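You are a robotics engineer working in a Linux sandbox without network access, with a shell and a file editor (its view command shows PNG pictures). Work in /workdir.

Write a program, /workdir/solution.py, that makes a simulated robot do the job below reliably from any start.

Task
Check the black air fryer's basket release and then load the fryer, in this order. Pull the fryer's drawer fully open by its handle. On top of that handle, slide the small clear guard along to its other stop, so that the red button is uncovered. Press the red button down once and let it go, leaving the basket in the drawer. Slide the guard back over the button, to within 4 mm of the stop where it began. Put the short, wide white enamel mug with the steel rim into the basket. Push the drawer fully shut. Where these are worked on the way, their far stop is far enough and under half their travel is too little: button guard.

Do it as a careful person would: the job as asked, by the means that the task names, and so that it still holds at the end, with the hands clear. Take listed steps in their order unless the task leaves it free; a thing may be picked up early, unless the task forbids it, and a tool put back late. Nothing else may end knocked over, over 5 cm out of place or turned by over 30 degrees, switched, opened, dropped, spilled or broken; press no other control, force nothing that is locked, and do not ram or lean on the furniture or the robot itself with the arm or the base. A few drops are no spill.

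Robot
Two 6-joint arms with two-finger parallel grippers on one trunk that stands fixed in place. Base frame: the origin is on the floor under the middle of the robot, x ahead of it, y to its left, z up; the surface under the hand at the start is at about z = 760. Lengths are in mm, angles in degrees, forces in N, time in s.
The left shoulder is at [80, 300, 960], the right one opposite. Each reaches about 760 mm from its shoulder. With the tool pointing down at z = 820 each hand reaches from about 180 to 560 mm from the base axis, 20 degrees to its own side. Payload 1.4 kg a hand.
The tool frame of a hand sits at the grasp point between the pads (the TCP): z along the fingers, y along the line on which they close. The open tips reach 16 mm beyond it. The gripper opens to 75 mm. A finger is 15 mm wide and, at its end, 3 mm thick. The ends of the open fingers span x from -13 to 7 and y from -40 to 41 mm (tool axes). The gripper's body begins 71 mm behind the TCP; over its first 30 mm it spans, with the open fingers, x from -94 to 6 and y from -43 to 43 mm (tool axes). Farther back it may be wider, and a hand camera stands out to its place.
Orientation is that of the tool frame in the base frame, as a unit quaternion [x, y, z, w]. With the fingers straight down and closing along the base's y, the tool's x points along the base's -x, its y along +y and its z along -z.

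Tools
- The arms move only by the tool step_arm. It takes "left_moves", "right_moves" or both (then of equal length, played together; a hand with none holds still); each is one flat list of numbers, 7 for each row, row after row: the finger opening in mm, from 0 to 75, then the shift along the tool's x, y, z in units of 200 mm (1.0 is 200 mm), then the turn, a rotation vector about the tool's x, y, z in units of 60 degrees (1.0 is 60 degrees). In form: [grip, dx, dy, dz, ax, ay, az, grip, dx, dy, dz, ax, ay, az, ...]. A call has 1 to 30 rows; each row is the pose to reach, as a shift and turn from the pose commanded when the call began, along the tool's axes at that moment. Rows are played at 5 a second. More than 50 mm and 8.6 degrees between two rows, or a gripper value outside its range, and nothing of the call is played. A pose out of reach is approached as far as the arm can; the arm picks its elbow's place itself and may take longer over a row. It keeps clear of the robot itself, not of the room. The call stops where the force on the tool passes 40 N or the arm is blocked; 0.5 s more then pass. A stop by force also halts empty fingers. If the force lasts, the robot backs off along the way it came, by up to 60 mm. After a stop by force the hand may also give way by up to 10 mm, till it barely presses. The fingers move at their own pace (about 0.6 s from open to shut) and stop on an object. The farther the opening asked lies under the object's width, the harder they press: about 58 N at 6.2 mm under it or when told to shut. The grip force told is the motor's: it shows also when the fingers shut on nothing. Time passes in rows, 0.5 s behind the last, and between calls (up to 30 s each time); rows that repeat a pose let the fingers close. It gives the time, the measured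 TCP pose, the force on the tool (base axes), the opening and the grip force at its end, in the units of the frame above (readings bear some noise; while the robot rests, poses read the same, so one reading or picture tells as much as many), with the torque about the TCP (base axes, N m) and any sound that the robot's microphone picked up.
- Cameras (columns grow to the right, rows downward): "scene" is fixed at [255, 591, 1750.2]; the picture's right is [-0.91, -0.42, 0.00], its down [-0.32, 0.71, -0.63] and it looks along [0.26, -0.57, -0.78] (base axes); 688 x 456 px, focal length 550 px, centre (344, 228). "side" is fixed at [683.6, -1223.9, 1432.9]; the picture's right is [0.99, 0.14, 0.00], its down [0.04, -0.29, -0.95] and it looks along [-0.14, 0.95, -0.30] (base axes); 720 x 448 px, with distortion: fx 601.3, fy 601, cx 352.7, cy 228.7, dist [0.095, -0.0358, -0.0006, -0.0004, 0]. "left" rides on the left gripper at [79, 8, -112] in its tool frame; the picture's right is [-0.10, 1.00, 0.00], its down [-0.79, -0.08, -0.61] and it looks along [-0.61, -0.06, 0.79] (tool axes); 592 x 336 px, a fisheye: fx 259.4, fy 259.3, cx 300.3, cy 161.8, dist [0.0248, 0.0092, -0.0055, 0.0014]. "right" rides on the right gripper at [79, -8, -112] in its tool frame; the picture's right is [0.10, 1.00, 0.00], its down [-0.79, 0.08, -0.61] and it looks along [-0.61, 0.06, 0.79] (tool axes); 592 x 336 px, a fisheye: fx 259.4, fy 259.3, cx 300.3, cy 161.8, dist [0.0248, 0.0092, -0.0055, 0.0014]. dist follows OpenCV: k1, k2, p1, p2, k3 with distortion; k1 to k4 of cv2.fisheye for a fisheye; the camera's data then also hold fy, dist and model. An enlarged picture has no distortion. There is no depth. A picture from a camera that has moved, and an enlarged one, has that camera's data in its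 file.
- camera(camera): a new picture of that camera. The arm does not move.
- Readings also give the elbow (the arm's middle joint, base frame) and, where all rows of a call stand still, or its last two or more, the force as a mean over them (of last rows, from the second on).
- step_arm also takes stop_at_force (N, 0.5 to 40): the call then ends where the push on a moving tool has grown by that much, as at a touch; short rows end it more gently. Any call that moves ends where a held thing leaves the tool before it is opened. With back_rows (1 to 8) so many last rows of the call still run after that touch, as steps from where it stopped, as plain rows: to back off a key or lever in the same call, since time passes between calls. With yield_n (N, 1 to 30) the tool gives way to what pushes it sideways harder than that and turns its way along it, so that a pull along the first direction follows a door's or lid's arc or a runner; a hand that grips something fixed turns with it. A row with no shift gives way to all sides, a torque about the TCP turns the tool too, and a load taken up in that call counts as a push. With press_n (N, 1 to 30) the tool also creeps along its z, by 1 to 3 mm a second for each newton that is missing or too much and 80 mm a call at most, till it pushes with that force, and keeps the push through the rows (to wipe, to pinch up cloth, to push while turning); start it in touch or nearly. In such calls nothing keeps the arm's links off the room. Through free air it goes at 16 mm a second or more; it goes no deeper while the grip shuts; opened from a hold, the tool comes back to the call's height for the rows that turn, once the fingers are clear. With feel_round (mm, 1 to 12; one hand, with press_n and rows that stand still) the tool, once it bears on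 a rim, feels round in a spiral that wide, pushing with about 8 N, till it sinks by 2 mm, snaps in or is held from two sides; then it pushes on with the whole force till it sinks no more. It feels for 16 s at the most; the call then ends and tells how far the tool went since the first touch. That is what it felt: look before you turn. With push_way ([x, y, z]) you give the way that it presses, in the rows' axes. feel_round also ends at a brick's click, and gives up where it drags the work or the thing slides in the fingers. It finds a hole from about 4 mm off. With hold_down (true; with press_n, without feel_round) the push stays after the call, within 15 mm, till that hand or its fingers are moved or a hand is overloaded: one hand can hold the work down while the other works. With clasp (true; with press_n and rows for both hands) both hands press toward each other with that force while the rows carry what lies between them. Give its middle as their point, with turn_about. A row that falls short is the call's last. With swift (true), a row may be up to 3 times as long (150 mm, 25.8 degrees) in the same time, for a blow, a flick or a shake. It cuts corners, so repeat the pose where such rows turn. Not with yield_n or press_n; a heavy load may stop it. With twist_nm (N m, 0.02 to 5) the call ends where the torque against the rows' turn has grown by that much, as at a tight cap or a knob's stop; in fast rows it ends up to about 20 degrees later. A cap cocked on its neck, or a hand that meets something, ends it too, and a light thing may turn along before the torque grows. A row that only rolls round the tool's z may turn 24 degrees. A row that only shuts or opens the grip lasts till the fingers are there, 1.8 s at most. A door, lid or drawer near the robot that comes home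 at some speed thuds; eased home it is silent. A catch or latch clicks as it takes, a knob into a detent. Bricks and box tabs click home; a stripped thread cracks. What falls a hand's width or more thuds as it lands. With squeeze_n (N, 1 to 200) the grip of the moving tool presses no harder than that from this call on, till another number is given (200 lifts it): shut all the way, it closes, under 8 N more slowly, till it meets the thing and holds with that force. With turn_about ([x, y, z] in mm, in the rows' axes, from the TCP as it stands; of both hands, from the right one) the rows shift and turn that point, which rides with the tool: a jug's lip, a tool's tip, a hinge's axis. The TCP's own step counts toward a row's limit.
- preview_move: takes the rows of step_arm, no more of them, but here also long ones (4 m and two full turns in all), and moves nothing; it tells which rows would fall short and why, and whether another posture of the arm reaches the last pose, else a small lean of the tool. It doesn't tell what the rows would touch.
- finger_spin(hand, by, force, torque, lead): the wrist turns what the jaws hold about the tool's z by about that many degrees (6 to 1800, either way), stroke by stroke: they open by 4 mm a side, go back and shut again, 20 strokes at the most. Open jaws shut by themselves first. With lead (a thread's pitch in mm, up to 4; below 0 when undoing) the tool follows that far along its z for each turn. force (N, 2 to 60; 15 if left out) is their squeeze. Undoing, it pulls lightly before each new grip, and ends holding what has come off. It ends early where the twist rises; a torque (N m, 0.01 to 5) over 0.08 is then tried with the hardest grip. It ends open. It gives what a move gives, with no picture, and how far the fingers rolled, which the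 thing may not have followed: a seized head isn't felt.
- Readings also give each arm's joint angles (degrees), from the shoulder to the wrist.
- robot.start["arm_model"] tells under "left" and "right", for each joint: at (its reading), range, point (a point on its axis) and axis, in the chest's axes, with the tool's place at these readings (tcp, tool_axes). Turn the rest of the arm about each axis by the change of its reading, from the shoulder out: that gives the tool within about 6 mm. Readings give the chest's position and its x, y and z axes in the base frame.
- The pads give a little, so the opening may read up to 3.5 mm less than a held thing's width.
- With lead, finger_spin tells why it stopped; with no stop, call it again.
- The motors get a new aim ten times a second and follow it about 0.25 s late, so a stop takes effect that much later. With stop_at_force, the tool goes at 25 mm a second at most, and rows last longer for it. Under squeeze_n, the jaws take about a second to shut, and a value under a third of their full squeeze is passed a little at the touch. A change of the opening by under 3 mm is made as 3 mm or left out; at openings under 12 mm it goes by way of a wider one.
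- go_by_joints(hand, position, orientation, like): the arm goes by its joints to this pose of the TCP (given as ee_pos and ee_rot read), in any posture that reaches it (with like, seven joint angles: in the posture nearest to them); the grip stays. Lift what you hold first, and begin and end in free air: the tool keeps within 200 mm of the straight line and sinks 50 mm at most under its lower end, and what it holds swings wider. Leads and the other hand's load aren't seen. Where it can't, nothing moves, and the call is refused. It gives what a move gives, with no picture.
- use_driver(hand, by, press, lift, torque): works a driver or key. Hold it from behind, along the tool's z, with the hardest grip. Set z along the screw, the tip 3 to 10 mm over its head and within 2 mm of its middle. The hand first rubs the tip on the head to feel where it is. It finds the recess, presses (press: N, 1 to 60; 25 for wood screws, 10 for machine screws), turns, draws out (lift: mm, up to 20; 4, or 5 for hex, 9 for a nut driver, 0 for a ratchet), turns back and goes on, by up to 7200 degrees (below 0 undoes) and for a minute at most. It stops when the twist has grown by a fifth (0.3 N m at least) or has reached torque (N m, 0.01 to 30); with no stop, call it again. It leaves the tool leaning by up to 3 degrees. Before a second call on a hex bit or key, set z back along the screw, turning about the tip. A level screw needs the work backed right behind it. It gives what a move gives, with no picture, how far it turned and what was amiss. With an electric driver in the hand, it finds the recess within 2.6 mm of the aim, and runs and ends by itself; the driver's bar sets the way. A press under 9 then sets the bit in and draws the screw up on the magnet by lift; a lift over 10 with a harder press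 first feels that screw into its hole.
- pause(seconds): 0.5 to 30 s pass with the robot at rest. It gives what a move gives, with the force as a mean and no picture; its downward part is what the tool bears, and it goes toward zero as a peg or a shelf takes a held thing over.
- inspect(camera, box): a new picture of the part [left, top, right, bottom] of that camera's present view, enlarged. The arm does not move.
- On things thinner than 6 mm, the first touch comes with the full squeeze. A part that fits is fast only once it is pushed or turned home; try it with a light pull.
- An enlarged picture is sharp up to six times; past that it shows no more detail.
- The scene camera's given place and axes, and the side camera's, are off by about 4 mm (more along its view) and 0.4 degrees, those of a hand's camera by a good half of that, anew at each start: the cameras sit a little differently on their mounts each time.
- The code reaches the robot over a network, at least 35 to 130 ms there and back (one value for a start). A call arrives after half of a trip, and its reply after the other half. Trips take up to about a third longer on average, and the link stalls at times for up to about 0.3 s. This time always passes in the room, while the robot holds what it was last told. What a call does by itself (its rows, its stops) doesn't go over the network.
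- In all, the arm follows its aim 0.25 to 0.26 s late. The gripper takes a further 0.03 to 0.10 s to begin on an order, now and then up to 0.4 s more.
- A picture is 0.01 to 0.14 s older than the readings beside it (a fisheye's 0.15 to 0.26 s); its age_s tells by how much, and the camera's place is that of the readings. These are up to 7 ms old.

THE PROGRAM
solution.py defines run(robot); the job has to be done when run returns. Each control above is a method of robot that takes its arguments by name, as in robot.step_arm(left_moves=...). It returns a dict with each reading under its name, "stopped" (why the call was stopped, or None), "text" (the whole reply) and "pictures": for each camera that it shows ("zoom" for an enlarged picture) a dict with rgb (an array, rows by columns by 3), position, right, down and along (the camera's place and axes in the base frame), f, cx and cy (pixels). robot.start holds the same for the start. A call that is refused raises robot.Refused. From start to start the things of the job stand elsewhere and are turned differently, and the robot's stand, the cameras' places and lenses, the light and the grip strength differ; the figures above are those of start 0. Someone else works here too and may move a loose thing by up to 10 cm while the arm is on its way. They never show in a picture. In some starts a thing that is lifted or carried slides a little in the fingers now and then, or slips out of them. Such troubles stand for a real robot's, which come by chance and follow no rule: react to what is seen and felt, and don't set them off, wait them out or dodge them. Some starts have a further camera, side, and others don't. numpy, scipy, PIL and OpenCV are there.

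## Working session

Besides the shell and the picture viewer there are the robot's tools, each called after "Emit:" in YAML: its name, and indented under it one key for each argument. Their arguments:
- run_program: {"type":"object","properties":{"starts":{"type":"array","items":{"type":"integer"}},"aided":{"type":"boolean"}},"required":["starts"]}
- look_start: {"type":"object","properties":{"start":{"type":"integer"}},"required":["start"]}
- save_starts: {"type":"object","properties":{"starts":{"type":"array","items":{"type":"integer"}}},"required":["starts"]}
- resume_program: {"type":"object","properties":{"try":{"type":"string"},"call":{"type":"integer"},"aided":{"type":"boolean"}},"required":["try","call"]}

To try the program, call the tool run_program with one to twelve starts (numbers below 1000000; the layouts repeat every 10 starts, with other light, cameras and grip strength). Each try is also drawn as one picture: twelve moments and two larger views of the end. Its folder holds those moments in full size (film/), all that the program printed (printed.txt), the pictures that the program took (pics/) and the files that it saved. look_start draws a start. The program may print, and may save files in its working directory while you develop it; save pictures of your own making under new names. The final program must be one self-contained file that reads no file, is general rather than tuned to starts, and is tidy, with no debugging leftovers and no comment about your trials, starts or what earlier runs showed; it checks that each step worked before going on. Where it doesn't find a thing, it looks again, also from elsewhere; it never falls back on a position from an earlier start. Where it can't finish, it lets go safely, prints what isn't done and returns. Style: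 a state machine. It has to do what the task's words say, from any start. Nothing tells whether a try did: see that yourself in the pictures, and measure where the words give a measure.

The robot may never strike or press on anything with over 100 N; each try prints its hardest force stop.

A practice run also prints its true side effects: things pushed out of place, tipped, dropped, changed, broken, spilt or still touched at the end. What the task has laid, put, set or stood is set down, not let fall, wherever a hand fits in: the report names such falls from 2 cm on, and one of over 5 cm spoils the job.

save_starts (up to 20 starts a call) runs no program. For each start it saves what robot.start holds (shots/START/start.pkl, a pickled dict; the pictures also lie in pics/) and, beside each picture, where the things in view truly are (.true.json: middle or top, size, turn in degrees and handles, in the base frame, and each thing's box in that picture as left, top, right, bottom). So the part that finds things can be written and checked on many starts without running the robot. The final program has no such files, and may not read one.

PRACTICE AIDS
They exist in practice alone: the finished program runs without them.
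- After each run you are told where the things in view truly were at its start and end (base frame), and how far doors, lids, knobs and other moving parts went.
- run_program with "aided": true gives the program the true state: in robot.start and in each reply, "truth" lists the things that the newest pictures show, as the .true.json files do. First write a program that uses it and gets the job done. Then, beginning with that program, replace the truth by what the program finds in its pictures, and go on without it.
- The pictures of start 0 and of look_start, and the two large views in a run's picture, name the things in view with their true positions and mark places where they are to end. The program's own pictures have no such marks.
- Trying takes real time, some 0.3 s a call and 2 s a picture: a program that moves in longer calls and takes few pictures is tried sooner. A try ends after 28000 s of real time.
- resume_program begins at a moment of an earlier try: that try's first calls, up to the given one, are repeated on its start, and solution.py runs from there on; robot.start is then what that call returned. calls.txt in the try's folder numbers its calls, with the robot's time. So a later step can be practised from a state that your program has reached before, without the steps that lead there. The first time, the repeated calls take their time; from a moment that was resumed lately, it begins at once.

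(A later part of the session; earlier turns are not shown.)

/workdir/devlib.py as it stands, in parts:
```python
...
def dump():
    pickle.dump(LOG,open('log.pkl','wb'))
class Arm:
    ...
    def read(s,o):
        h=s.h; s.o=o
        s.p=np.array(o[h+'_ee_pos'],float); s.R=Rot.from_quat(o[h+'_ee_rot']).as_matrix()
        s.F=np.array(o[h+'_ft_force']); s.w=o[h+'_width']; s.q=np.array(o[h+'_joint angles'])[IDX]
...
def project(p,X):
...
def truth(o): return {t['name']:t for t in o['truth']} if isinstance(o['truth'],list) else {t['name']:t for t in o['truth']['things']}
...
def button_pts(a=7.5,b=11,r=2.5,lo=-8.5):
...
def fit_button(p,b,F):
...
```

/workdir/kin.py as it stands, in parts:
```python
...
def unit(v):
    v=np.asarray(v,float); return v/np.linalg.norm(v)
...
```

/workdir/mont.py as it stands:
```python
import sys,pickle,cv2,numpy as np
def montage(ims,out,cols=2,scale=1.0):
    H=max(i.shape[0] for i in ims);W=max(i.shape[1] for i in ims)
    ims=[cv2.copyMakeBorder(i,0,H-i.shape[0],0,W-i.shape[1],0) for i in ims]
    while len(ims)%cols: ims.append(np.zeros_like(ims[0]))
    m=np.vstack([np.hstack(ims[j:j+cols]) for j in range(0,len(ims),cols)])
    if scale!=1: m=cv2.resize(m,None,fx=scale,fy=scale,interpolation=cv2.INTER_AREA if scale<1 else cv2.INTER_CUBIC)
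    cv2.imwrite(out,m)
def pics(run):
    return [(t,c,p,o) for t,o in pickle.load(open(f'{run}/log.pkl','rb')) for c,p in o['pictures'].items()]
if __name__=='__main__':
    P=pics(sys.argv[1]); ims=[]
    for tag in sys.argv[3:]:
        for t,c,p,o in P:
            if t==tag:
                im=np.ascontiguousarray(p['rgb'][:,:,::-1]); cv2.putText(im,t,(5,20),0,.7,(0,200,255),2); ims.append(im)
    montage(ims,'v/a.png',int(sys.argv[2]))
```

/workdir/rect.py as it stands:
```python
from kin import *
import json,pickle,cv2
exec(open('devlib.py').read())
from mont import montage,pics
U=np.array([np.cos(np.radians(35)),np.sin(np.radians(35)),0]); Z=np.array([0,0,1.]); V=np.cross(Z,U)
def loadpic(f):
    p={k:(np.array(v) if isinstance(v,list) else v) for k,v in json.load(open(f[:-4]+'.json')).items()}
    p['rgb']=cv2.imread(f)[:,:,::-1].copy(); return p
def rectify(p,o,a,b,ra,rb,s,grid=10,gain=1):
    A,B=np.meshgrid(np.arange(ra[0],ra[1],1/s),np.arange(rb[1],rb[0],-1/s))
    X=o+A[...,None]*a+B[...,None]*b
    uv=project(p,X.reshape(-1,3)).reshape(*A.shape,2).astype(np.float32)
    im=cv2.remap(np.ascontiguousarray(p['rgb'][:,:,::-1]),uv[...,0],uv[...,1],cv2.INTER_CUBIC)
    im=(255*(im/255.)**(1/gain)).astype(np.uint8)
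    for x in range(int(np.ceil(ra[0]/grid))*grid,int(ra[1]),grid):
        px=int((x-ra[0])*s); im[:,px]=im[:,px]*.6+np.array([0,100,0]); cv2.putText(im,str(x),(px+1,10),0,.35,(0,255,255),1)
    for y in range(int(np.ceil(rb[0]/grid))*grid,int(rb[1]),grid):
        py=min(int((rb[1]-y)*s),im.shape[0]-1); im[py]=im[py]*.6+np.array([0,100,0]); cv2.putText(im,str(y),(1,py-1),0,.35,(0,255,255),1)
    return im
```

```bash
cd /workdir
python3 -c "
from rect import *
F=np.c_[U,V,Z]; ims=[]
for r,b in(('006_start2',[629,169,955]),('006_start5',[579,69,955])):
  b=np.array(b)-235*U
  for t,c,p,o in pics('runs/'+r):
    if t in('shut0z','g3z','prez'):
        e=fit_button(p,b,F); im=np.ascontiguousarray(p['rgb'][:,:,::-1])
        h=cv2.convexHull(project(p,button_pts()@F.T+e).astype(np.float32)); cv2.polylines(im,[(h*16).astype(np.int32)],True,(0,255,0),1,shift=4)
        R=Rot.from_quat([x for tt,x in pickle.load(open('runs/'+r+'/log.pkl','rb')) if tt==t[:-1]][0].get('right_ee_rot',[0,0,0,1])).as_matrix()
        d=np.c_[p['right'],p['down'],p['along']]
        cv2.putText(im,t,(5,20),0,.7,(0,200,255),2); ims.append(im[60:])
montage(ims,'v/a.png',3)
"
```

```text
(no output)
```

View /workdir/v/a.png

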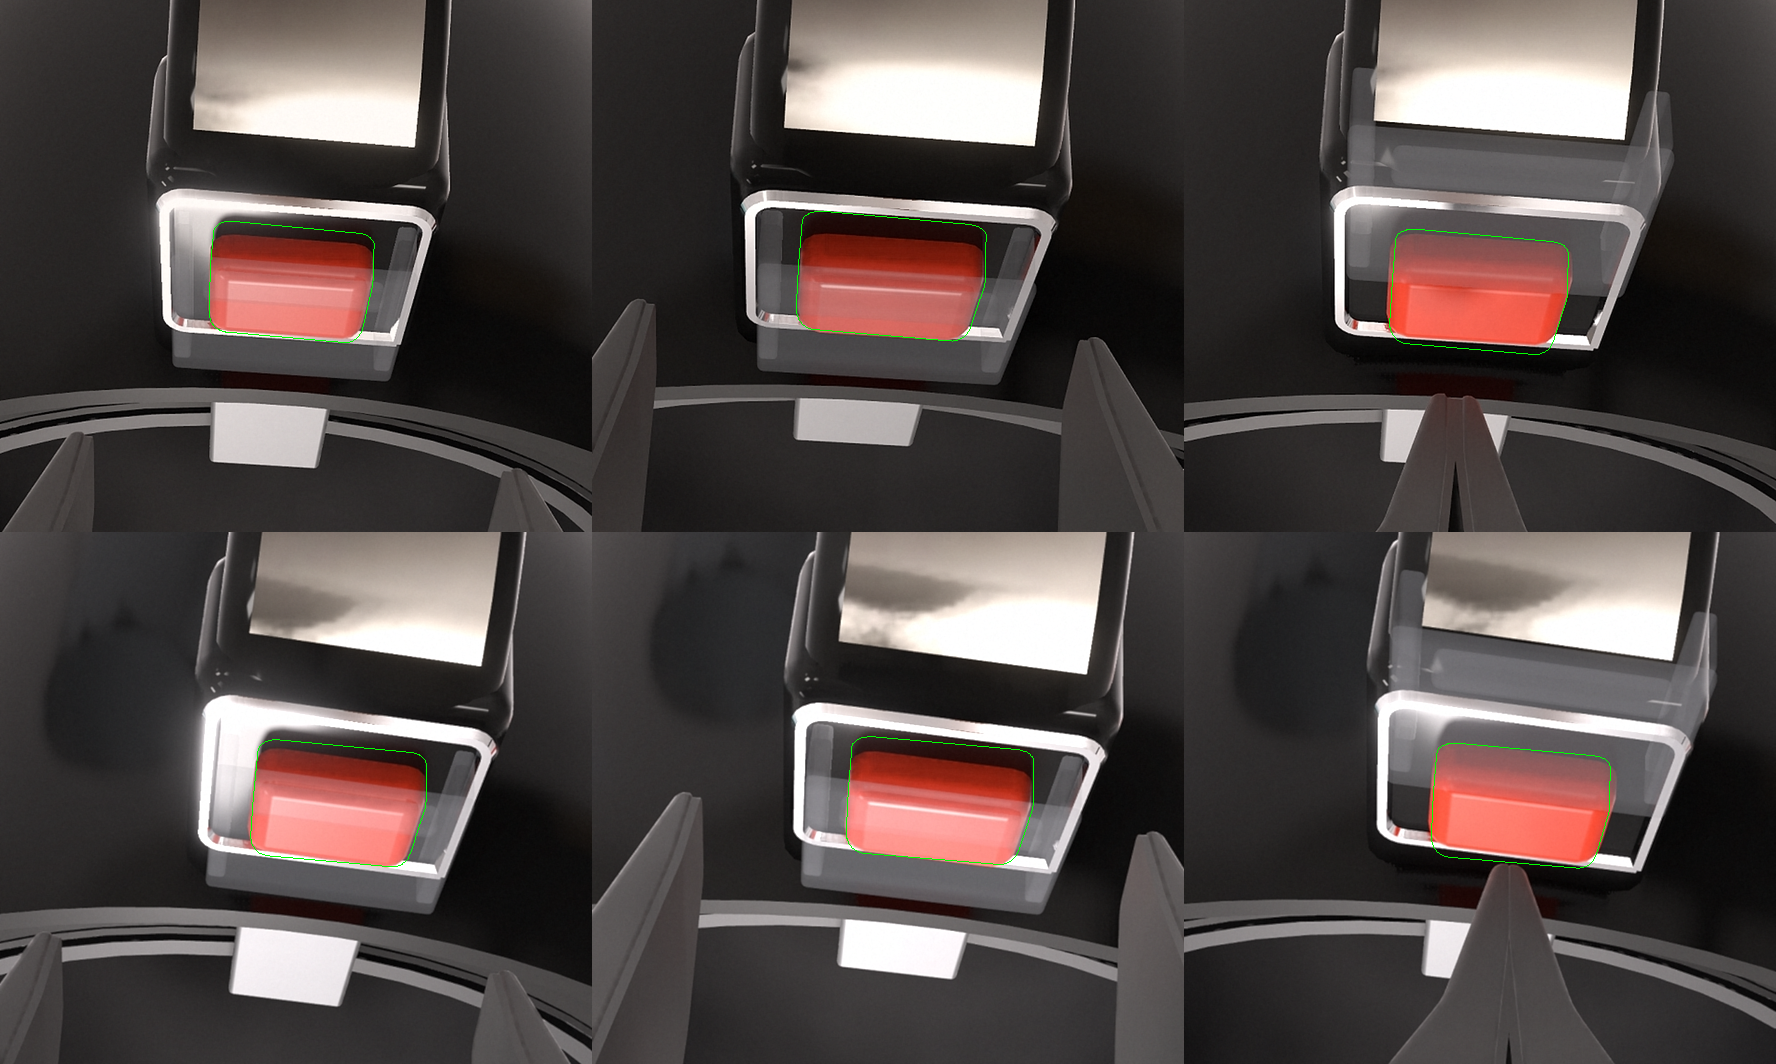

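```bash
cd /workdir; cat > ba.py <<'EOF'
from rect import *
from scipy.ndimage import map_coordinates, gaussian_filter1d
F=np.c_[U,V,Z]
names='ba bb br f0 f1 fv fw fr sv su sw s1 s2 cv cu cw'.split()
th0=np.array([7.5,11,2.0,-16,11.5,18,-8.5,1,14,-23,-11,.5,.03,11,62,-12.5])
def model(th):
    ba,bb,br,f0,f1,fv,fw,fr,sv,su,sw,s1,s2,cv,cu,cw=th; S=[]
    def line(a,b,out,rad,ch,n):
        a,b=np.array(a,float),np.array(b,float)
        for t in np.linspace(0,1,n): S.append(np.r_[a+t*(b-a),unit(b-a),out,rad,ch])
    line([f0,-13,fw],[f0,13,fw],[-1,0,-.5],fr,0,12)
    for s in(-1,1):
        line([-11,s*fv,fw],[2,s*fv,fw],[0,s,0],fr,0,8)
        for t in np.linspace(1,12,8): S.append(np.r_[su-t,s*sv,sw-s1*t-s2*t*t,unit([-1,0,-s1-2*s2*t]),0,s,0,0,0])
        line([-4,s*(bb-br),-br],[4,s*(bb-br),-br],[0,s,.3],br,1,6)
        line([cu-14,s*cv,cw],[cu-3,s*cv,cw],[0,s,0],0,0,5)
    line([su,-11,sw],[su,11,sw],[1,0,1],0,0,12)
    line([ba-br,-7,-br],[ba-br,7,-br],[1,0,1],br,1,10)
    line([cu,-8,cw],[cu,8,cw],[1,0,1],0,0,8)
    return np.array(S)
def place(p,S,x):
    R=Rot.from_rotvec(x[3:],degrees=True).as_matrix()@F
    X=S[:,:3]@R.T+x[:3]; a=project(p,X); t=project(p,X+S[:,3:6]@R.T)-a; o=project(p,X+S[:,6:9]@R.T)-a
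    n=np.c_[t[:,1],-t[:,0]]; n/=np.linalg.norm(n,axis=1)[:,None]; n*=np.sign((n*o).sum(1))[:,None]
    return a+n*(S[:,9]*p['f']/((X-p['position'])@p['along']))[:,None],n
def chans(p):
    f=cv2.GaussianBlur(p['rgb'].astype(np.float32),(0,0),.8)
    return [f.mean(2),1.5*(f[...,0]-(f[...,1]+f[...,2])/2)]
def seek(ch,a,n,c,reach):
    s=np.arange(-reach-1,reach+1.01,.5); P=a[:,None]+s[None,:,None]*n[:,None]-.5
    v=np.where(c[:,None]==0,map_coordinates(ch[0],[P[...,1],P[...,0]],order=1,mode='nearest'),map_coordinates(ch[1],[P[...,1],P[...,0]],order=1,mode='nearest'))
    g=-np.gradient(gaussian_filter1d(v,1,axis=1),.5,axis=1); k=g[:,1:-1].argmax(1)+1; i=np.arange(len(a))
    l,m,r=g[i,k-1],g[i,k],g[i,k+1]; d=np.clip(.5*(l-r)/(l-2*m+r-1e-9),-.5,.5)
    return a+n*(s[k]+.5*d)[:,None],m
def track(p,ch,S,x,reaches=(14,8,4,3)):
    for reach in reaches:
        a,n=place(p,S,x); e,g=seek(ch,a,n,S[:,10],reach); w=np.clip((g-4)/10,0,1)
        x=least_squares(lambda y:np.r_[w*((place(p,S,y)[0]-e)*n).sum(1),y[3:]/3],x,loss='soft_l1' if reach>5 else 'cauchy').x
    return x,e,n,w
def blobfit(p,b):
    ch=chans(p)[1]; m=(ch>60).astype(np.uint8); m=cv2.morphologyEx(m,cv2.MORPH_OPEN,np.ones((9,9),np.uint8))
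    n,l,st,ce=cv2.connectedComponentsWithStats(m); k=1+np.argmax(st[1:,4])
    N=np.array([np.cos(np.radians(np.arange(0,360,10))),np.sin(np.radians(np.arange(0,360,10)))])
    h=((np.argwhere(l==k)[:,::-1]+.5)@N).max(0); M=button_pts(7.5,11,2,-7)@F.T
    return least_squares(lambda x:(project(p,M+x)@N).max(0)-h,b,loss='soft_l1').x
if __name__=='__main__':
    np.set_printoptions(precision=2,suppress=True,linewidth=200)
    D=[]
    for r,b,tags in(('004_start3',[579,119,955],'g1z g2z g3z g4z'),('006_start2',[629,169,955],'shut0z g3z'),('006_start5',[579,69,955],'shut0z g3z shut1z')):
        b=np.array(b)-235*U
        for t,c,p,o in pics('runs/'+r):
            if t in tags.split(): D.append([p,chans(p),np.r_[blobfit(p,b),0,0,0],b,t])
    th=th0.copy()
    for it,reach in enumerate((22,18,14,10,6,4,3)):
        S=model(th); E=[]
        for d in D:
            a,n=place(d[0],S,d[2]); e,g=seek(d[1],a,n,S[:,10],reach); E.append((e,n,np.clip((g-4)/10,0,1)))
        def f(y):
            S=model(y[:16]); out=[(y[:16]-th0)*np.r_[np.ones(11)*.3,1,10,.3,.1,.3],[(y[5]+y[7]-19)*30]]
            for i,(d,(e,n,w)) in enumerate(zip(D,E)):
                x=y[16+6*i:22+6*i]; out+=[w*((place(d[0],S,x)[0]-e)*n).sum(1),x[3:]/3]
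            return np.concatenate(out)
        r=least_squares(f,np.r_[th,np.concatenate([d[2] for d in D])],loss='soft_l1',max_nfev=15); th=r.x[:16]
        for i,d in enumerate(D): d[2]=r.x[16+6*i:22+6*i]
    print(dict(zip(names,th.round(2).tolist())),np.median(np.abs(r.fun)))
    ims=[]
    for d in D:
        print(d[4],(d[2][:3]-d[3])@F,d[2][3:]@F)
        im=np.ascontiguousarray(d[0]['rgb'][:,:,::-1])
        for q in place(d[0],model(th),d[2])[0]: cv2.circle(im,(int(q[0]),int(q[1])),2,(0,255,0),-1)
        ims.append(im)
    montage([ims[i] for i in(1,2,3,5)],'v/a.png',2)
    pickle.dump((th,[(d[0],d[2],d[4]) for d in D]),open('ba.pkl','wb'))
EOF
time python3 ba.py
```

```text
{'ba': 8.15, 'bb': 11.48, 'br': -0.72, 'f0': -16.3, 'f1': 11.5, 'fv': 17.86, 'fw': -3.19, 'fr': 1.14, 'sv': 14.48, 'su': -23.96, 'sw': -7.52, 's1': 0.43, 's2': 0.09, 'cv': 10.67, 'cu': 65.36, 'cw': -9.93} 0.38376469195514534
g1z [ 6.71 -0.79 -5.77] [ 3.67 -0.44 -3.42]
g2z [ 2.98  1.12 -6.59] [ 2.67 -0.91 -4.1 ]
g3z [ 5.17 -2.83 -3.42] [ 2.45 -0.73 -3.88]
g4z [ 4.88 -7.49 -7.36] [ 0.44  1.29 -4.33]
shut0z [ 8.18 -0.64  3.09] [-1.61 -2.1  -0.4 ]
g3z [7.58 0.97 3.91] [-1.57 -1.92 -0.42]
shut0z [0.25 5.14 5.92] [ 1.97 -3.41 -1.45]
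g3z [-1.05  5.83  6.97] [ 1.69 -3.26 -1.45]
shut1z [-0.05  5.46  5.96] [ 1.85 -3.46 -1.45]
real	0m13.671s
user	0m17.861s
sys	0m0.190s
```

View /workdir/v/a.png

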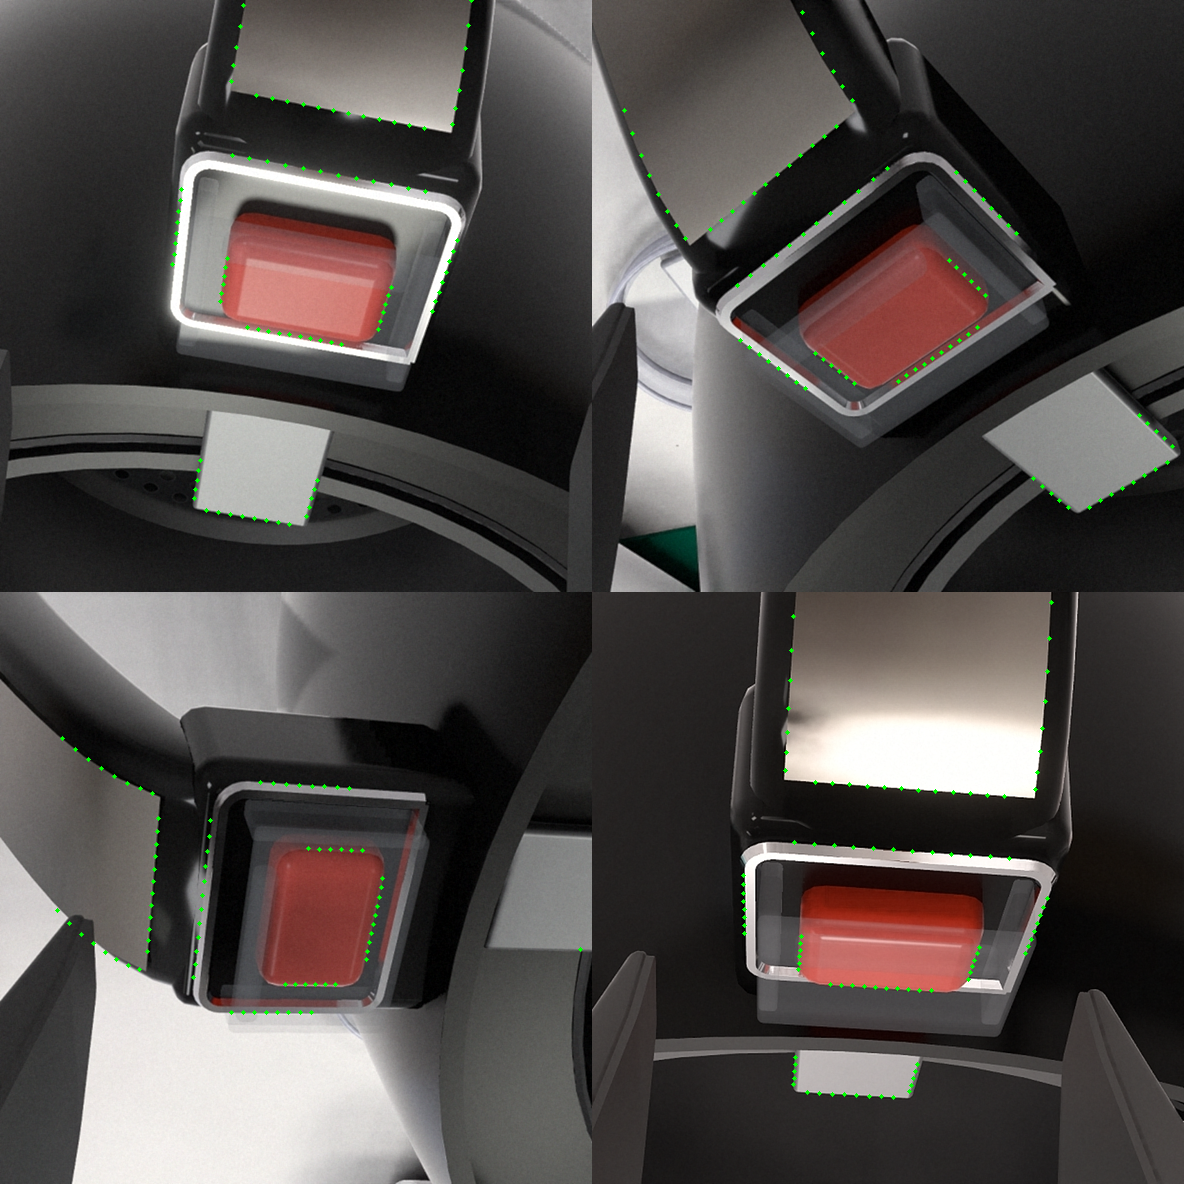

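```bash
cd /workdir; sed -i 's/return \[f.mean(2),1.5\*(f\[...,0\]-(f\[...,1\]+f\[...,2\])\/2)\]/return [f.mean(2),1.5*np.clip(f[...,0]-(f[...,1]+f[...,2])\/2,0,65)]/; s/np.r_\[np.ones(11)\*.3,1,10,.3,.1,.3\]/np.r_[1,1,30,np.ones(8)*.3,1,10,.3,.1,.3]/' ba.py
python3 ba.py; cat > guard.py <<'EOF'
from ba import *
th,D=pickle.load(open('ba.pkl','rb'))
ims=[]
for i in(2,3,5):
    p,x,t=D[i]; R=Rot.from_rotvec(x[3:],degrees=True).as_matrix()@F
    c=project(p,x[:3])[0]; x0,y0=int(c[0]-170),int(c[1]-150)
    im=np.ascontiguousarray(p['rgb'][y0:y0+300,x0:x0+340,::-1]); im=cv2.resize((255*(im/255.)**.6).astype(np.uint8),None,fx=2,fy=2,interpolation=cv2.INTER_CUBIC)
    im2=im.copy()
    import sys; u0,u1,hv,w0,w1=map(float,sys.argv[1:6])
    C=np.array([[u,v,w] for u in(u0,u1) for v in(-hv,hv) for w in(w0,w1)]); q=(project(p,C@R.T+x[:3])-[x0,y0])*2
    for a in range(8):
        for k in(1,2,4):
            if not a&k: cv2.line(im2,tuple((q[a]*16).astype(int)),tuple((q[a|k]*16).astype(int)),(0,255,0),1,cv2.LINE_AA,4)
    ims.append(im2)
montage(ims,'v/a.png',3)
EOF
python3 guard.py -12 10 16.3 -6 3.5
```

```text
{'ba': 7.72, 'bb': 11.74, 'br': 2.0, 'f0': -18.01, 'f1': 11.5, 'fv': 18.38, 'fw': -4.25, 'fr': 0.62, 'sv': 14.51, 'su': -25.22, 'sw': -8.28, 's1': 0.73, 's2': 0.07, 'cv': 10.7, 'cu': 64.63, 'cw': -11.25} 0.27686779327152233
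g1z [ 7.56 -0.86 -4.71] [ 3.52 -0.59 -3.45]
g2z [ 4.17  1.09 -5.68] [ 2.46 -0.95 -4.12]
g3z [ 5.75 -2.64 -1.5 ] [ 2.72 -0.38 -4.15]
g4z [ 6.31 -8.24 -7.78] [-0.96  1.86 -4.54]
shut0z [ 9.13 -0.58  4.19] [-1.69 -2.19 -0.41]
g3z [8.57 1.1  4.92] [-1.74 -2.05 -0.4 ]
shut0z [1.   5.13 7.22] [ 1.65 -3.44 -1.57]
g3z [-0.13  5.85  8.06] [ 1.55 -3.38 -1.46]
shut1z [0.86 5.44 7.17] [ 1.73 -3.49 -1.47]
```

View /workdir/v/a.png

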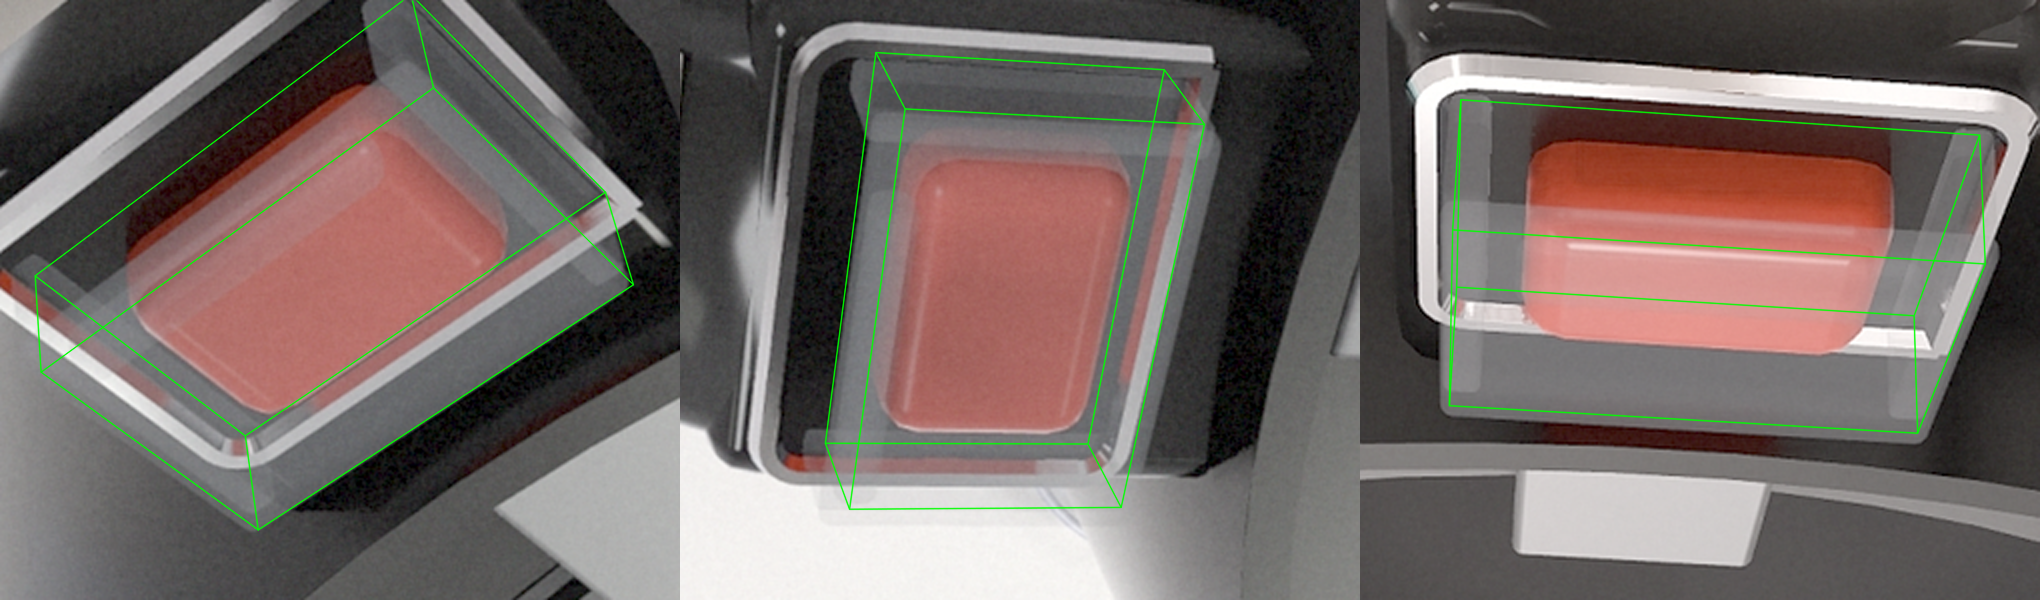

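```bash
cd /workdir; cat > scale.py <<'EOF'
from ba import *
np.set_printoptions(precision=2,suppress=True,linewidth=200)
th,D=pickle.load(open('ba.pkl','rb')); S=model(th)
for r,b,x0 in(('006_start2',[629,169,955],D[5][1]),('006_start5',[579,69,955],D[7][1])):
    out=[]; x=x0.copy()
    for t,c,p,o in pics('runs/'+r)[::-1]:
        if t[:2]=='sb' and c=='zoom' and t[-1]!='z':
            x,e,n,w=track(p,chans(p),S,x,(10,6,3,3)); R=Rot.from_rotvec(x[3:],degrees=True).as_matrix()@F
            g=truth(o)['button guard']['now']; c=(p['position']-x[:3])@R
            out.append(np.r_[g,np.linalg.norm(c),c,x[3:]@F,(x[:3]-b+235*U)@F])
    out=np.array(out); print(out); print(np.polyfit(out[1:-1,0],out[1:-1,2],1))
EOF
python3 scale.py
```

```text
[[  -0.    153.66 -127.98  -11.64   84.25   -2.06   -2.2    -0.16    8.36   -0.2     4.96]
 [   1.7   155.17 -130.43  -11.63   83.25   -1.95   -2.18   -0.15    8.59    0.41    5.13]
 [   6.3   158.98 -135.04  -11.77   83.08   -2.08   -2.13   -0.14    8.48    0.23    5.03]
 [  10.3   162.37 -139.07  -11.81   82.96   -2.06   -2.12   -0.14    8.61    0.31    5.37]
 [  14.4   165.7  -143.11  -11.74   82.69   -2.01   -2.05   -0.14    8.34    0.09    5.42]
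 [  18.6   169.39 -147.44  -11.69   82.57   -1.9    -2.03   -0.15    8.54    0.23    5.47]
 [  21.3   171.76 -150.44  -11.75   82.03   -1.87   -2.     -0.16    8.31   -0.05    5.73]
 [  22.    172.46 -152.04  -11.79   80.54   -1.85   -1.98   -0.11    8.3     0.67    5.91]]
[  -1.02 -128.63]
[[  -0.    155.63 -127.26  -16.14   88.11    0.26   -3.66   -3.48    1.66    5.96    6.29]
 [   0.1   154.77 -128.36  -14.16   85.3     0.62   -3.46   -3.01    0.55    5.52    7.15]
 [   4.1   157.46 -132.68   -7.58   84.46    1.77   -3.37   -1.51    0.04    3.92    7.5 ]
 [   8.3   160.86 -136.76   -7.77   84.33    1.67   -3.28   -1.54   -0.42    3.94    8.05]
 [  12.9   164.62 -141.12   -7.91   84.39    1.6    -3.27   -1.53   -0.12    3.7     8.21]
 [  16.    167.3  -144.37   -8.05   84.15    1.55   -3.22   -1.52   -0.13    3.7     8.58]
 [  20.    171.03 -148.88   -8.17   83.79    1.45   -3.13   -1.38    0.3     4.6     8.87]
 [  22.    172.33 -150.46   -8.11   83.62    1.52   -3.15   -1.41   -0.57    4.29    8.97]]
[  -1.01 -128.31]
```

Emit:
save_starts:
  starts: [20,21,22,23,24,25,26,27,28,29,30,31,32,33,34,35,36,37,38,39]

```text
shots/20: start.pkl, pics/000_scene.true.json, pics/000_right.true.json, pics/000_left.true.json, pics/000_side.true.json
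shots/21: start.pkl, pics/000_scene.true.json, pics/000_right.true.json, pics/000_left.true.json, pics/000_side.true.json
shots/22: start.pkl, pics/000_scene.true.json, pics/000_right.true.json, pics/000_left.true.json, pics/000_side.true.json
shots/23: start.pkl, pics/000_scene.true.json, pics/000_right.true.json, pics/000_left.true.json, pics/000_side.true.json
shots/24: start.pkl, pics/000_scene.true.json, pics/000_right.true.json, pics/000_left.true.json, pics/000_side.true.json
shots/25: start.pkl, pics/000_scene.true.json, pics/000_right.true.json, pics/000_left.true.json, pics/000_side.true.json
shots/26: start.pkl, pics/000_scene.true.json, pics/000_right.true.json, pics/000_left.true.json, pics/000_side.true.json
shots/27: start.pkl, pics/000_scene.true.json, pics/000_right.true.json, pics/000_left.true.json, pics/000_side.true.json
shots/28: start.pkl, pics/000_scene.true.json, pics/000_right.true.json, pics/000_left.true.json, pics/000_side.true.json
shots/29: start.pkl, pics/000_scene.true.json, pics/000_right.true.json, pics/000_left.true.json, pics/000_side.true.json
shots/30: start.pkl, pics/000_scene.true.json, pics/000_right.true.json, pics/000_left.true.json, pics/000_side.true.json
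shots/31: start.pkl, pics/000_scene.true.json, pics/000_right.true.json, pics/000_left.true.json, pics/000_side.true.json
shots/32: start.pkl, pics/000_scene.true.json, pics/000_right.true.json, pics/000_left.true.json, pics/000_side.true.json
shots/33: start.pkl, pics/000_scene.true.json, pics/000_right.true.json, pics/000_left.true.json, pics/000_side.true.json
shots/34: start.pkl, pics/000_scene.true.json, pics/000_right.true.json, pics/000_left.true.json, pics/000_side.true.json
shots/35: start.pkl, pics/000_scene.true.json, pics/000_right.true.json, pics/000_left.true.json, pics/000_side.true.json
shots/36: start.pkl, pics/000_scene.true.json, pics/000_right.true.json, pics/000_left.true.json, pics/000_side.true.json
shots/37: start.pkl, pics/000_scene.true.json, pics/000_right.true.json, pics/000_left.true.json, pics/000_side.true.json
shots/38: start.pkl, pics/000_scene.true.json, pics/000_right.true.json, pics/000_left.true.json, pics/000_side.true.json
shots/39: start.pkl, pics/000_scene.true.json, pics/000_right.true.json, pics/000_left.true.json, pics/000_side.true.json
```

Emit:
save_starts:
  starts: [40,41,42,43,44,45,46,47,48,49,50,51,52,53,54,55,56,57,58,59]

```text
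shots/40: start.pkl, pics/000_scene.true.json, pics/000_right.true.json, pics/000_left.true.json, pics/000_side.true.json
shots/41: start.pkl, pics/000_scene.true.json, pics/000_right.true.json, pics/000_left.true.json, pics/000_side.true.json
shots/42: start.pkl, pics/000_scene.true.json, pics/000_right.true.json, pics/000_left.true.json, pics/000_side.true.json
shots/43: start.pkl, pics/000_scene.true.json, pics/000_right.true.json, pics/000_left.true.json, pics/000_side.true.json
shots/44: start.pkl, pics/000_scene.true.json, pics/000_right.true.json, pics/000_left.true.json, pics/000_side.true.json
shots/45: start.pkl, pics/000_scene.true.json, pics/000_right.true.json, pics/000_left.true.json, pics/000_side.true.json
shots/46: start.pkl, pics/000_scene.true.json, pics/000_right.true.json, pics/000_left.true.json, pics/000_side.true.json
shots/47: start.pkl, pics/000_scene.true.json, pics/000_right.true.json, pics/000_left.true.json, pics/000_side.true.json
shots/48: start.pkl, pics/000_scene.true.json, pics/000_right.true.json, pics/000_left.true.json, pics/000_side.true.json
shots/49: start.pkl, pics/000_scene.true.json, pics/000_right.true.json, pics/000_left.true.json, pics/000_side.true.json
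shots/50: start.pkl, pics/000_scene.true.json, pics/000_right.true.json, pics/000_left.true.json, pics/000_side.true.json
shots/51: start.pkl, pics/000_scene.true.json, pics/000_right.true.json, pics/000_left.true.json, pics/000_side.true.json
shots/52: start.pkl, pics/000_scene.true.json, pics/000_right.true.json, pics/000_left.true.json, pics/000_side.true.json
shots/53: start.pkl, pics/000_scene.true.json, pics/000_right.true.json, pics/000_left.true.json, pics/000_side.true.json
shots/54: start.pkl, pics/000_scene.true.json, pics/000_right.true.json, pics/000_left.true.json, pics/000_side.true.json
shots/55: start.pkl, pics/000_scene.true.json, pics/000_right.true.json, pics/000_left.true.json, pics/000_side.true.json
shots/56: start.pkl, pics/000_scene.true.json, pics/000_right.true.json, pics/000_left.true.json, pics/000_side.true.json
shots/57: start.pkl, pics/000_scene.true.json, pics/000_right.true.json, pics/000_left.true.json, pics/000_side.true.json
shots/58: start.pkl, pics/000_scene.true.json, pics/000_right.true.json, pics/000_left.true.json, pics/000_side.true.json
shots/59: start.pkl, pics/000_scene.true.json, pics/000_right.true.json, pics/000_left.true.json, pics/000_side.true.json
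```

Emit:
save_starts:
  starts: [60,61,62,63,64,65,66,67,68,69,70,71,72,73,74,75,76,77,78,79]

```text
shots/60: start.pkl, pics/000_scene.true.json, pics/000_right.true.json, pics/000_left.true.json, pics/000_side.true.json
shots/61: start.pkl, pics/000_scene.true.json, pics/000_right.true.json, pics/000_left.true.json, pics/000_side.true.json
shots/62: start.pkl, pics/000_scene.true.json, pics/000_right.true.json, pics/000_left.true.json, pics/000_side.true.json
shots/63: start.pkl, pics/000_scene.true.json, pics/000_right.true.json, pics/000_left.true.json, pics/000_side.true.json
shots/64: start.pkl, pics/000_scene.true.json, pics/000_right.true.json, pics/000_left.true.json, pics/000_side.true.json
shots/65: start.pkl, pics/000_scene.true.json, pics/000_right.true.json, pics/000_left.true.json, pics/000_side.true.json
shots/66: start.pkl, pics/000_scene.true.json, pics/000_right.true.json, pics/000_left.true.json, pics/000_side.true.json
shots/67: start.pkl, pics/000_scene.true.json, pics/000_right.true.json, pics/000_left.true.json, pics/000_side.true.json
shots/68: start.pkl, pics/000_scene.true.json, pics/000_right.true.json, pics/000_left.true.json, pics/000_side.true.json
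shots/69: start.pkl, pics/000_scene.true.json, pics/000_right.true.json, pics/000_left.true.json, pics/000_side.true.json
shots/70: start.pkl, pics/000_scene.true.json, pics/000_right.true.json, pics/000_left.true.json, pics/000_side.true.json
shots/71: start.pkl, pics/000_scene.true.json, pics/000_right.true.json, pics/000_left.true.json, pics/000_side.true.json
shots/72: start.pkl, pics/000_scene.true.json, pics/000_right.true.json, pics/000_left.true.json, pics/000_side.true.json
shots/73: start.pkl, pics/000_scene.true.json, pics/000_right.true.json, pics/000_left.true.json, pics/000_side.true.json
shots/74: start.pkl, pics/000_scene.true.json, pics/000_right.true.json, pics/000_left.true.json, pics/000_side.true.json
shots/75: start.pkl, pics/000_scene.true.json, pics/000_right.true.json, pics/000_left.true.json, pics/000_side.true.json
shots/76: start.pkl, pics/000_scene.true.json, pics/000_right.true.json, pics/000_left.true.json, pics/000_side.true.json
shots/77: start.pkl, pics/000_scene.true.json, pics/000_right.true.json, pics/000_left.true.json, pics/000_side.true.json
shots/78: start.pkl, pics/000_scene.true.json, pics/000_right.true.json, pics/000_left.true.json, pics/000_side.true.json
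shots/79: start.pkl, pics/000_scene.true.json, pics/000_right.true.json, pics/000_left.true.json, pics/000_side.true.json
```

```bash
cd /workdir; cat > data.py <<'EOF'
from rect import *
import glob
def starts():
    for i in sorted(int(d.split('/')[1]) for d in glob.glob('shots/*')):
        s=pickle.load(open(f'shots/{i}/start.pkl','rb')); T={}
        for f in glob.glob(f'shots/{i}/pics/*.true.json'):
            T.update({t['name']:t for t in json.load(open(f))['things']})
        yield i,s,T
BTN=[[629,69],[629,119],[629,169],[579,119],[579,119],[579,69],[579,119],[629,119],[579,119],[629,169]]
MUG=[(286,-230,-27),(459,-97,42),(281,-230,-98),(331,-221,35),(354,-318,98),(380,-175,117),(343,-131,21),(409,-181,-108),(243,-164,146),(392,-163,-159)]
def mugtrue(i):
    x,y,a=MUG[i%10]; a=np.radians(a); return np.array([x-14.5*np.cos(a),y-14.5*np.sin(a)])
EOF
python3 -c "
from data import *
ims=[];n=0;C=[]
for i,s,T in starts():
    p=s['pictures']['scene']; n+='side' in s['pictures']; C.append(p['position'])
    b=np.r_[BTN[i%10],955]; q=project(p,b)[0].astype(int)
    im=cv2.copyMakeBorder(p['rgb'][:,:,::-1],40,40,40,40,0)[q[1]+10:q[1]+70,q[0]+10:q[0]+70]
    q=project(p,np.r_[mugtrue(i),820])[0].astype(int)
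    im2=cv2.copyMakeBorder(p['rgb'][:,:,::-1],90,90,90,90,0)[q[1]+50:q[1]+130,q[0]+50:q[0]+130]
    im=np.hstack([cv2.resize(im,(80,80)),im2]).copy(); cv2.putText(im,str(i),(2,10),0,.4,(0,255,255),1); ims.append(im)
print(n,np.min(C,0),np.max(C,0),set((p['rgb'].shape,p.get('model')) for i,s,T in starts() for p in s['pictures'].values()))
montage(ims,'v/a.png',10)
"
```

```text
80 [ -219.4 -1725.6  1521.9] [1219.2  726.8 2283.4] {((456, 688, 3), None), ((448, 720, 3), 'radial'), ((336, 592, 3), 'fisheye')}
```

View /workdir/v/a.png

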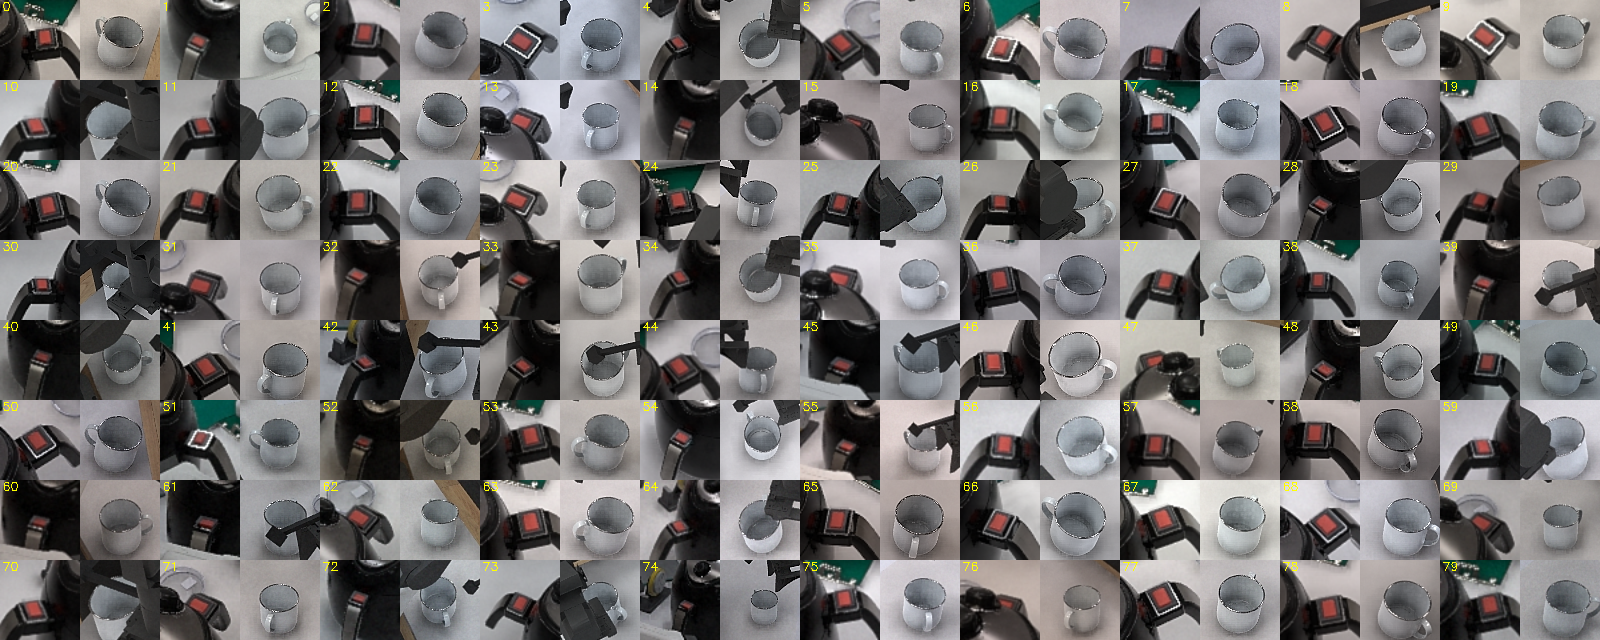

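```bash
cd /workdir; mkdir -p src; cat > src/a_base.py <<'EOF'
"""Check an air fryer's basket release, then load the fryer with the enamel mug.

The right hand works the drawer, the guard and the button. The left hand holds
the handle up while the button is pressed, and sets the mug into the basket.
Lengths are in mm and angles in degrees. The fryer's own axes have their origin
on top of the red button: u into the fryer, v to its left, w up.
"""
import cv2
import numpy as np
from scipy.ndimage import gaussian_filter1d, map_coordinates
from scipy.optimize import least_squares
from scipy.spatial.transform import Rotation

UP = np.array([0.0, 0.0, 1.0])
TABLE = 760.0

# The fryer.
BUTTON_Z = TABLE + 195.0
BODY_U = 163.0
BASKET_U = 159.0
BASKET_RIM_W = -18.0
BASKET_FLOOR_W = -148.0
DRAWER_TRAVEL = 235.0
GUARD_TRAVEL = 22.0
BUTTON_TRAVEL = 5.0

# The mug.
MUG_RADIUS = 40.0
MUG_HEIGHT = 77.0
RIM_Z = TABLE + MUG_HEIGHT


class Trouble(Exception):
    """A step did not work out."""


# ---------------------------------------------------------------- geometry

def unit(v):
    v = np.asarray(v, float)
    return v / np.linalg.norm(v)


def turn(rotvec):
    return Rotation.from_rotvec(np.asarray(rotvec, float), degrees=True).as_matrix()


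def turn_of(matrix):
    return Rotation.from_matrix(matrix).as_rotvec(degrees=True)


def heading(v):
    return float(np.degrees(np.arctan2(v[1], v[0])))


def wrap(angle):
    return (angle + 180.0) % 360.0 - 180.0


def circle(angles):
    a = np.radians(angles)
    return np.stack([np.cos(a), np.sin(a), np.zeros_like(a)], -1)


def tool_axes(yaw, lean, roll=0.0):
    """Fingers pointing down, then leaning forward by lean along the heading yaw."""
    return turn([0, 0, yaw]) @ turn([0, -lean, 0]) @ np.diag([-1.0, 1.0, -1.0]) @ turn([0, 0, roll])


class Pose:
    """An origin p and axes R (as columns) in the base frame."""

    def __init__(self, p, R):
        self.p, self.R = np.array(p, float), np.array(R, float)

    def world(self, local):
        return np.asarray(local, float) @ self.R.T + self.p

    def local(self, world):
        return (np.asarray(world, float) - self.p) @ self.R

    def moved(self, shift):
        return Pose(self.p + shift, self.R)

    def nudged(self, x):
        """Shifted by x[:3] and turned by x[3:], both in its own axes."""
        return Pose(self.world(x[:3]), self.R @ turn(x[3:]))


# ---------------------------------------------------------------- pictures

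def project(pic, points):
    """Pixel coordinates of base-frame points; pixel centres lie at halves."""
    d = np.asarray(points, float) - pic["position"]
    x, y, z = d @ pic["right"], d @ pic["down"], d @ pic["along"]
    if pic.get("model") == "fisheye":
        r = np.hypot(x, y) + 1e-9
        t = np.arctan2(r, z)
        gain = t * np.polyval(np.r_[pic["dist"][::-1], 1.0], t * t) / r
        a, b = x * gain, y * gain
    else:
        z = np.maximum(z, 1e-3)
        a, b = x / z, y / z
        if pic.get("model") == "radial":
            k1, k2, _, _, k3 = pic["dist"]
            gain = np.polyval([k3, k2, k1, 1.0], np.minimum(a * a + b * b, 1.0))
            a, b = a * gain, b * gain
    return np.stack([pic["cx"] + pic["f"] * a, pic["cy"] + pic.get("fy", pic["f"]) * b], -1)


def ray(pic, pixel):
    """The direction in which a pixel looks."""
    axes = np.array([pic["right"], pic["down"], pic["along"]])
    start = (np.asarray(pixel, float) - [pic["cx"], pic["cy"]]) / pic["f"]
    fit = least_squares(lambda s: project(pic, pic["position"] + np.r_[s, 1.0] @ axes) - pixel, start)
    return unit(np.r_[fit.x, 1.0] @ axes)


def at_height(pic, pixel, z):
    way = ray(pic, pixel)
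    return pic["position"] + way * (z - pic["position"][2]) / min(way[2], -1e-3)


def inside(pic, pixels, margin=2.0):
    height, width = pic["rgb"].shape[:2]
    x, y = pixels[..., 0], pixels[..., 1]
    return (x > margin) & (x < width - margin) & (y > margin) & (y < height - margin)


def sample(image, pixels):
    return map_coordinates(image, [pixels[..., 1] - 0.5, pixels[..., 0] - 0.5], order=1, mode="nearest")


def scale_at(pic, point):
    """Pixels per mm at a point."""
    d = np.asarray(point, float) - pic["position"]
    return pic["f"] / (np.linalg.norm(d) if pic.get("model") == "fisheye" else max(d @ pic["along"], 1.0))


def grey(pic, blur=0.8):
    return cv2.GaussianBlur(pic["rgb"].astype(np.float32).mean(2), (0, 0), blur)


def redness(pic, blur=0.8):
    rgb = cv2.GaussianBlur(pic["rgb"].astype(np.float32), (0, 0), blur)
    return rgb[..., 0] - np.maximum(rgb[..., 1], rgb[..., 2])


def red_spots(pic):
    """Middle and area of each clearly red patch."""
    red = redness(pic)
    mask = (red > 28) & (red > 0.2 * cv2.GaussianBlur(pic["rgb"][..., 0].astype(np.float32), (0, 0), 0.8))
    _, _, stats, middles = cv2.connectedComponentsWithStats(mask.astype(np.uint8))
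    return [(middle + 0.5, area) for middle, area in zip(middles[1:], stats[1:, cv2.CC_STAT_AREA])]

EOF
cat > prof.py <<'EOF'
import data
exec(open('src/a_base.py').read())
from scipy.optimize import minimize
D=[]
for i,s,T in data.starts():
    if i<40:
      for c in('scene','side'):
        p=s['pictures'][c]; g=np.log(grey(p,1.)+15); D.append((p,g,np.r_[data.BTN[i%10],0]+163*data.U))
zs=np.array([765,785,820,870,930,980,1020,1050.])
ang=circle(np.arange(0,360,7.5)); N=circle(np.arange(0,360,6))[:,:2]
def edges(r):
    zz=np.linspace(765,1050,20); from scipy.interpolate import PchipInterpolator as P
    B=(P(zs,r)(zz)[:,None,None]*ang+zz[:,None,None]*UP).reshape(-1,3); out=[]
    for p,g,c in D:
        q=project(p,B+c); k=(q@N.T).argmax(0); out.append((q[k],scale_at(p,c+900*UP),B[k]))
    return out
r=np.array([80,112,132,139,139,130,110,70.])
for it in range(6):
    res=[]
    for (p,g,c),(e,s,B) in zip(D,edges(r)):
        t=np.arange(-15,15.1,1); v=sample(g,e[:,None]+t[None,:,None]*s*N[:,None]); d=np.gradient(v,axis=1)
        for k in range(len(N)):
            if v[k,-1]-v[k,0]>1: res.append((B[k,2],t[d[k].argmax()]))
    res=np.array(res); m=[np.median(res[np.abs(res[:,0]-z)<20,1]) if (np.abs(res[:,0]-z)<20).sum()>5 else 0 for z in zs]
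    r+=np.array(m)*.8; print(r.round(),[int((np.abs(res[:,0]-z)<20).sum()) for z in zs])
EOF
python3 prof.py
```

```text
[ 82. 114. 136. 138. 139. 129. 107.  65.] [25, 30, 171, 159, 249, 150, 210, 131]
[ 84. 119. 138. 139. 138. 129. 105.  61.] [24, 23, 199, 24, 287, 169, 209, 108]
[ 84. 122. 141. 138. 138. 129. 104.  57.] [25, 27, 174, 11, 245, 207, 201, 91]
[ 87. 124. 142. 138. 138. 129. 103.  52.] [24, 26, 150, 0, 228, 207, 223, 86]
[ 88. 125. 142. 138. 138. 129. 102.  49.] [24, 35, 127, 0, 219, 225, 222, 64]
[ 89. 126. 142. 138. 138. 129. 101.  45.] [26, 34, 124, 0, 218, 233, 218, 52]
```

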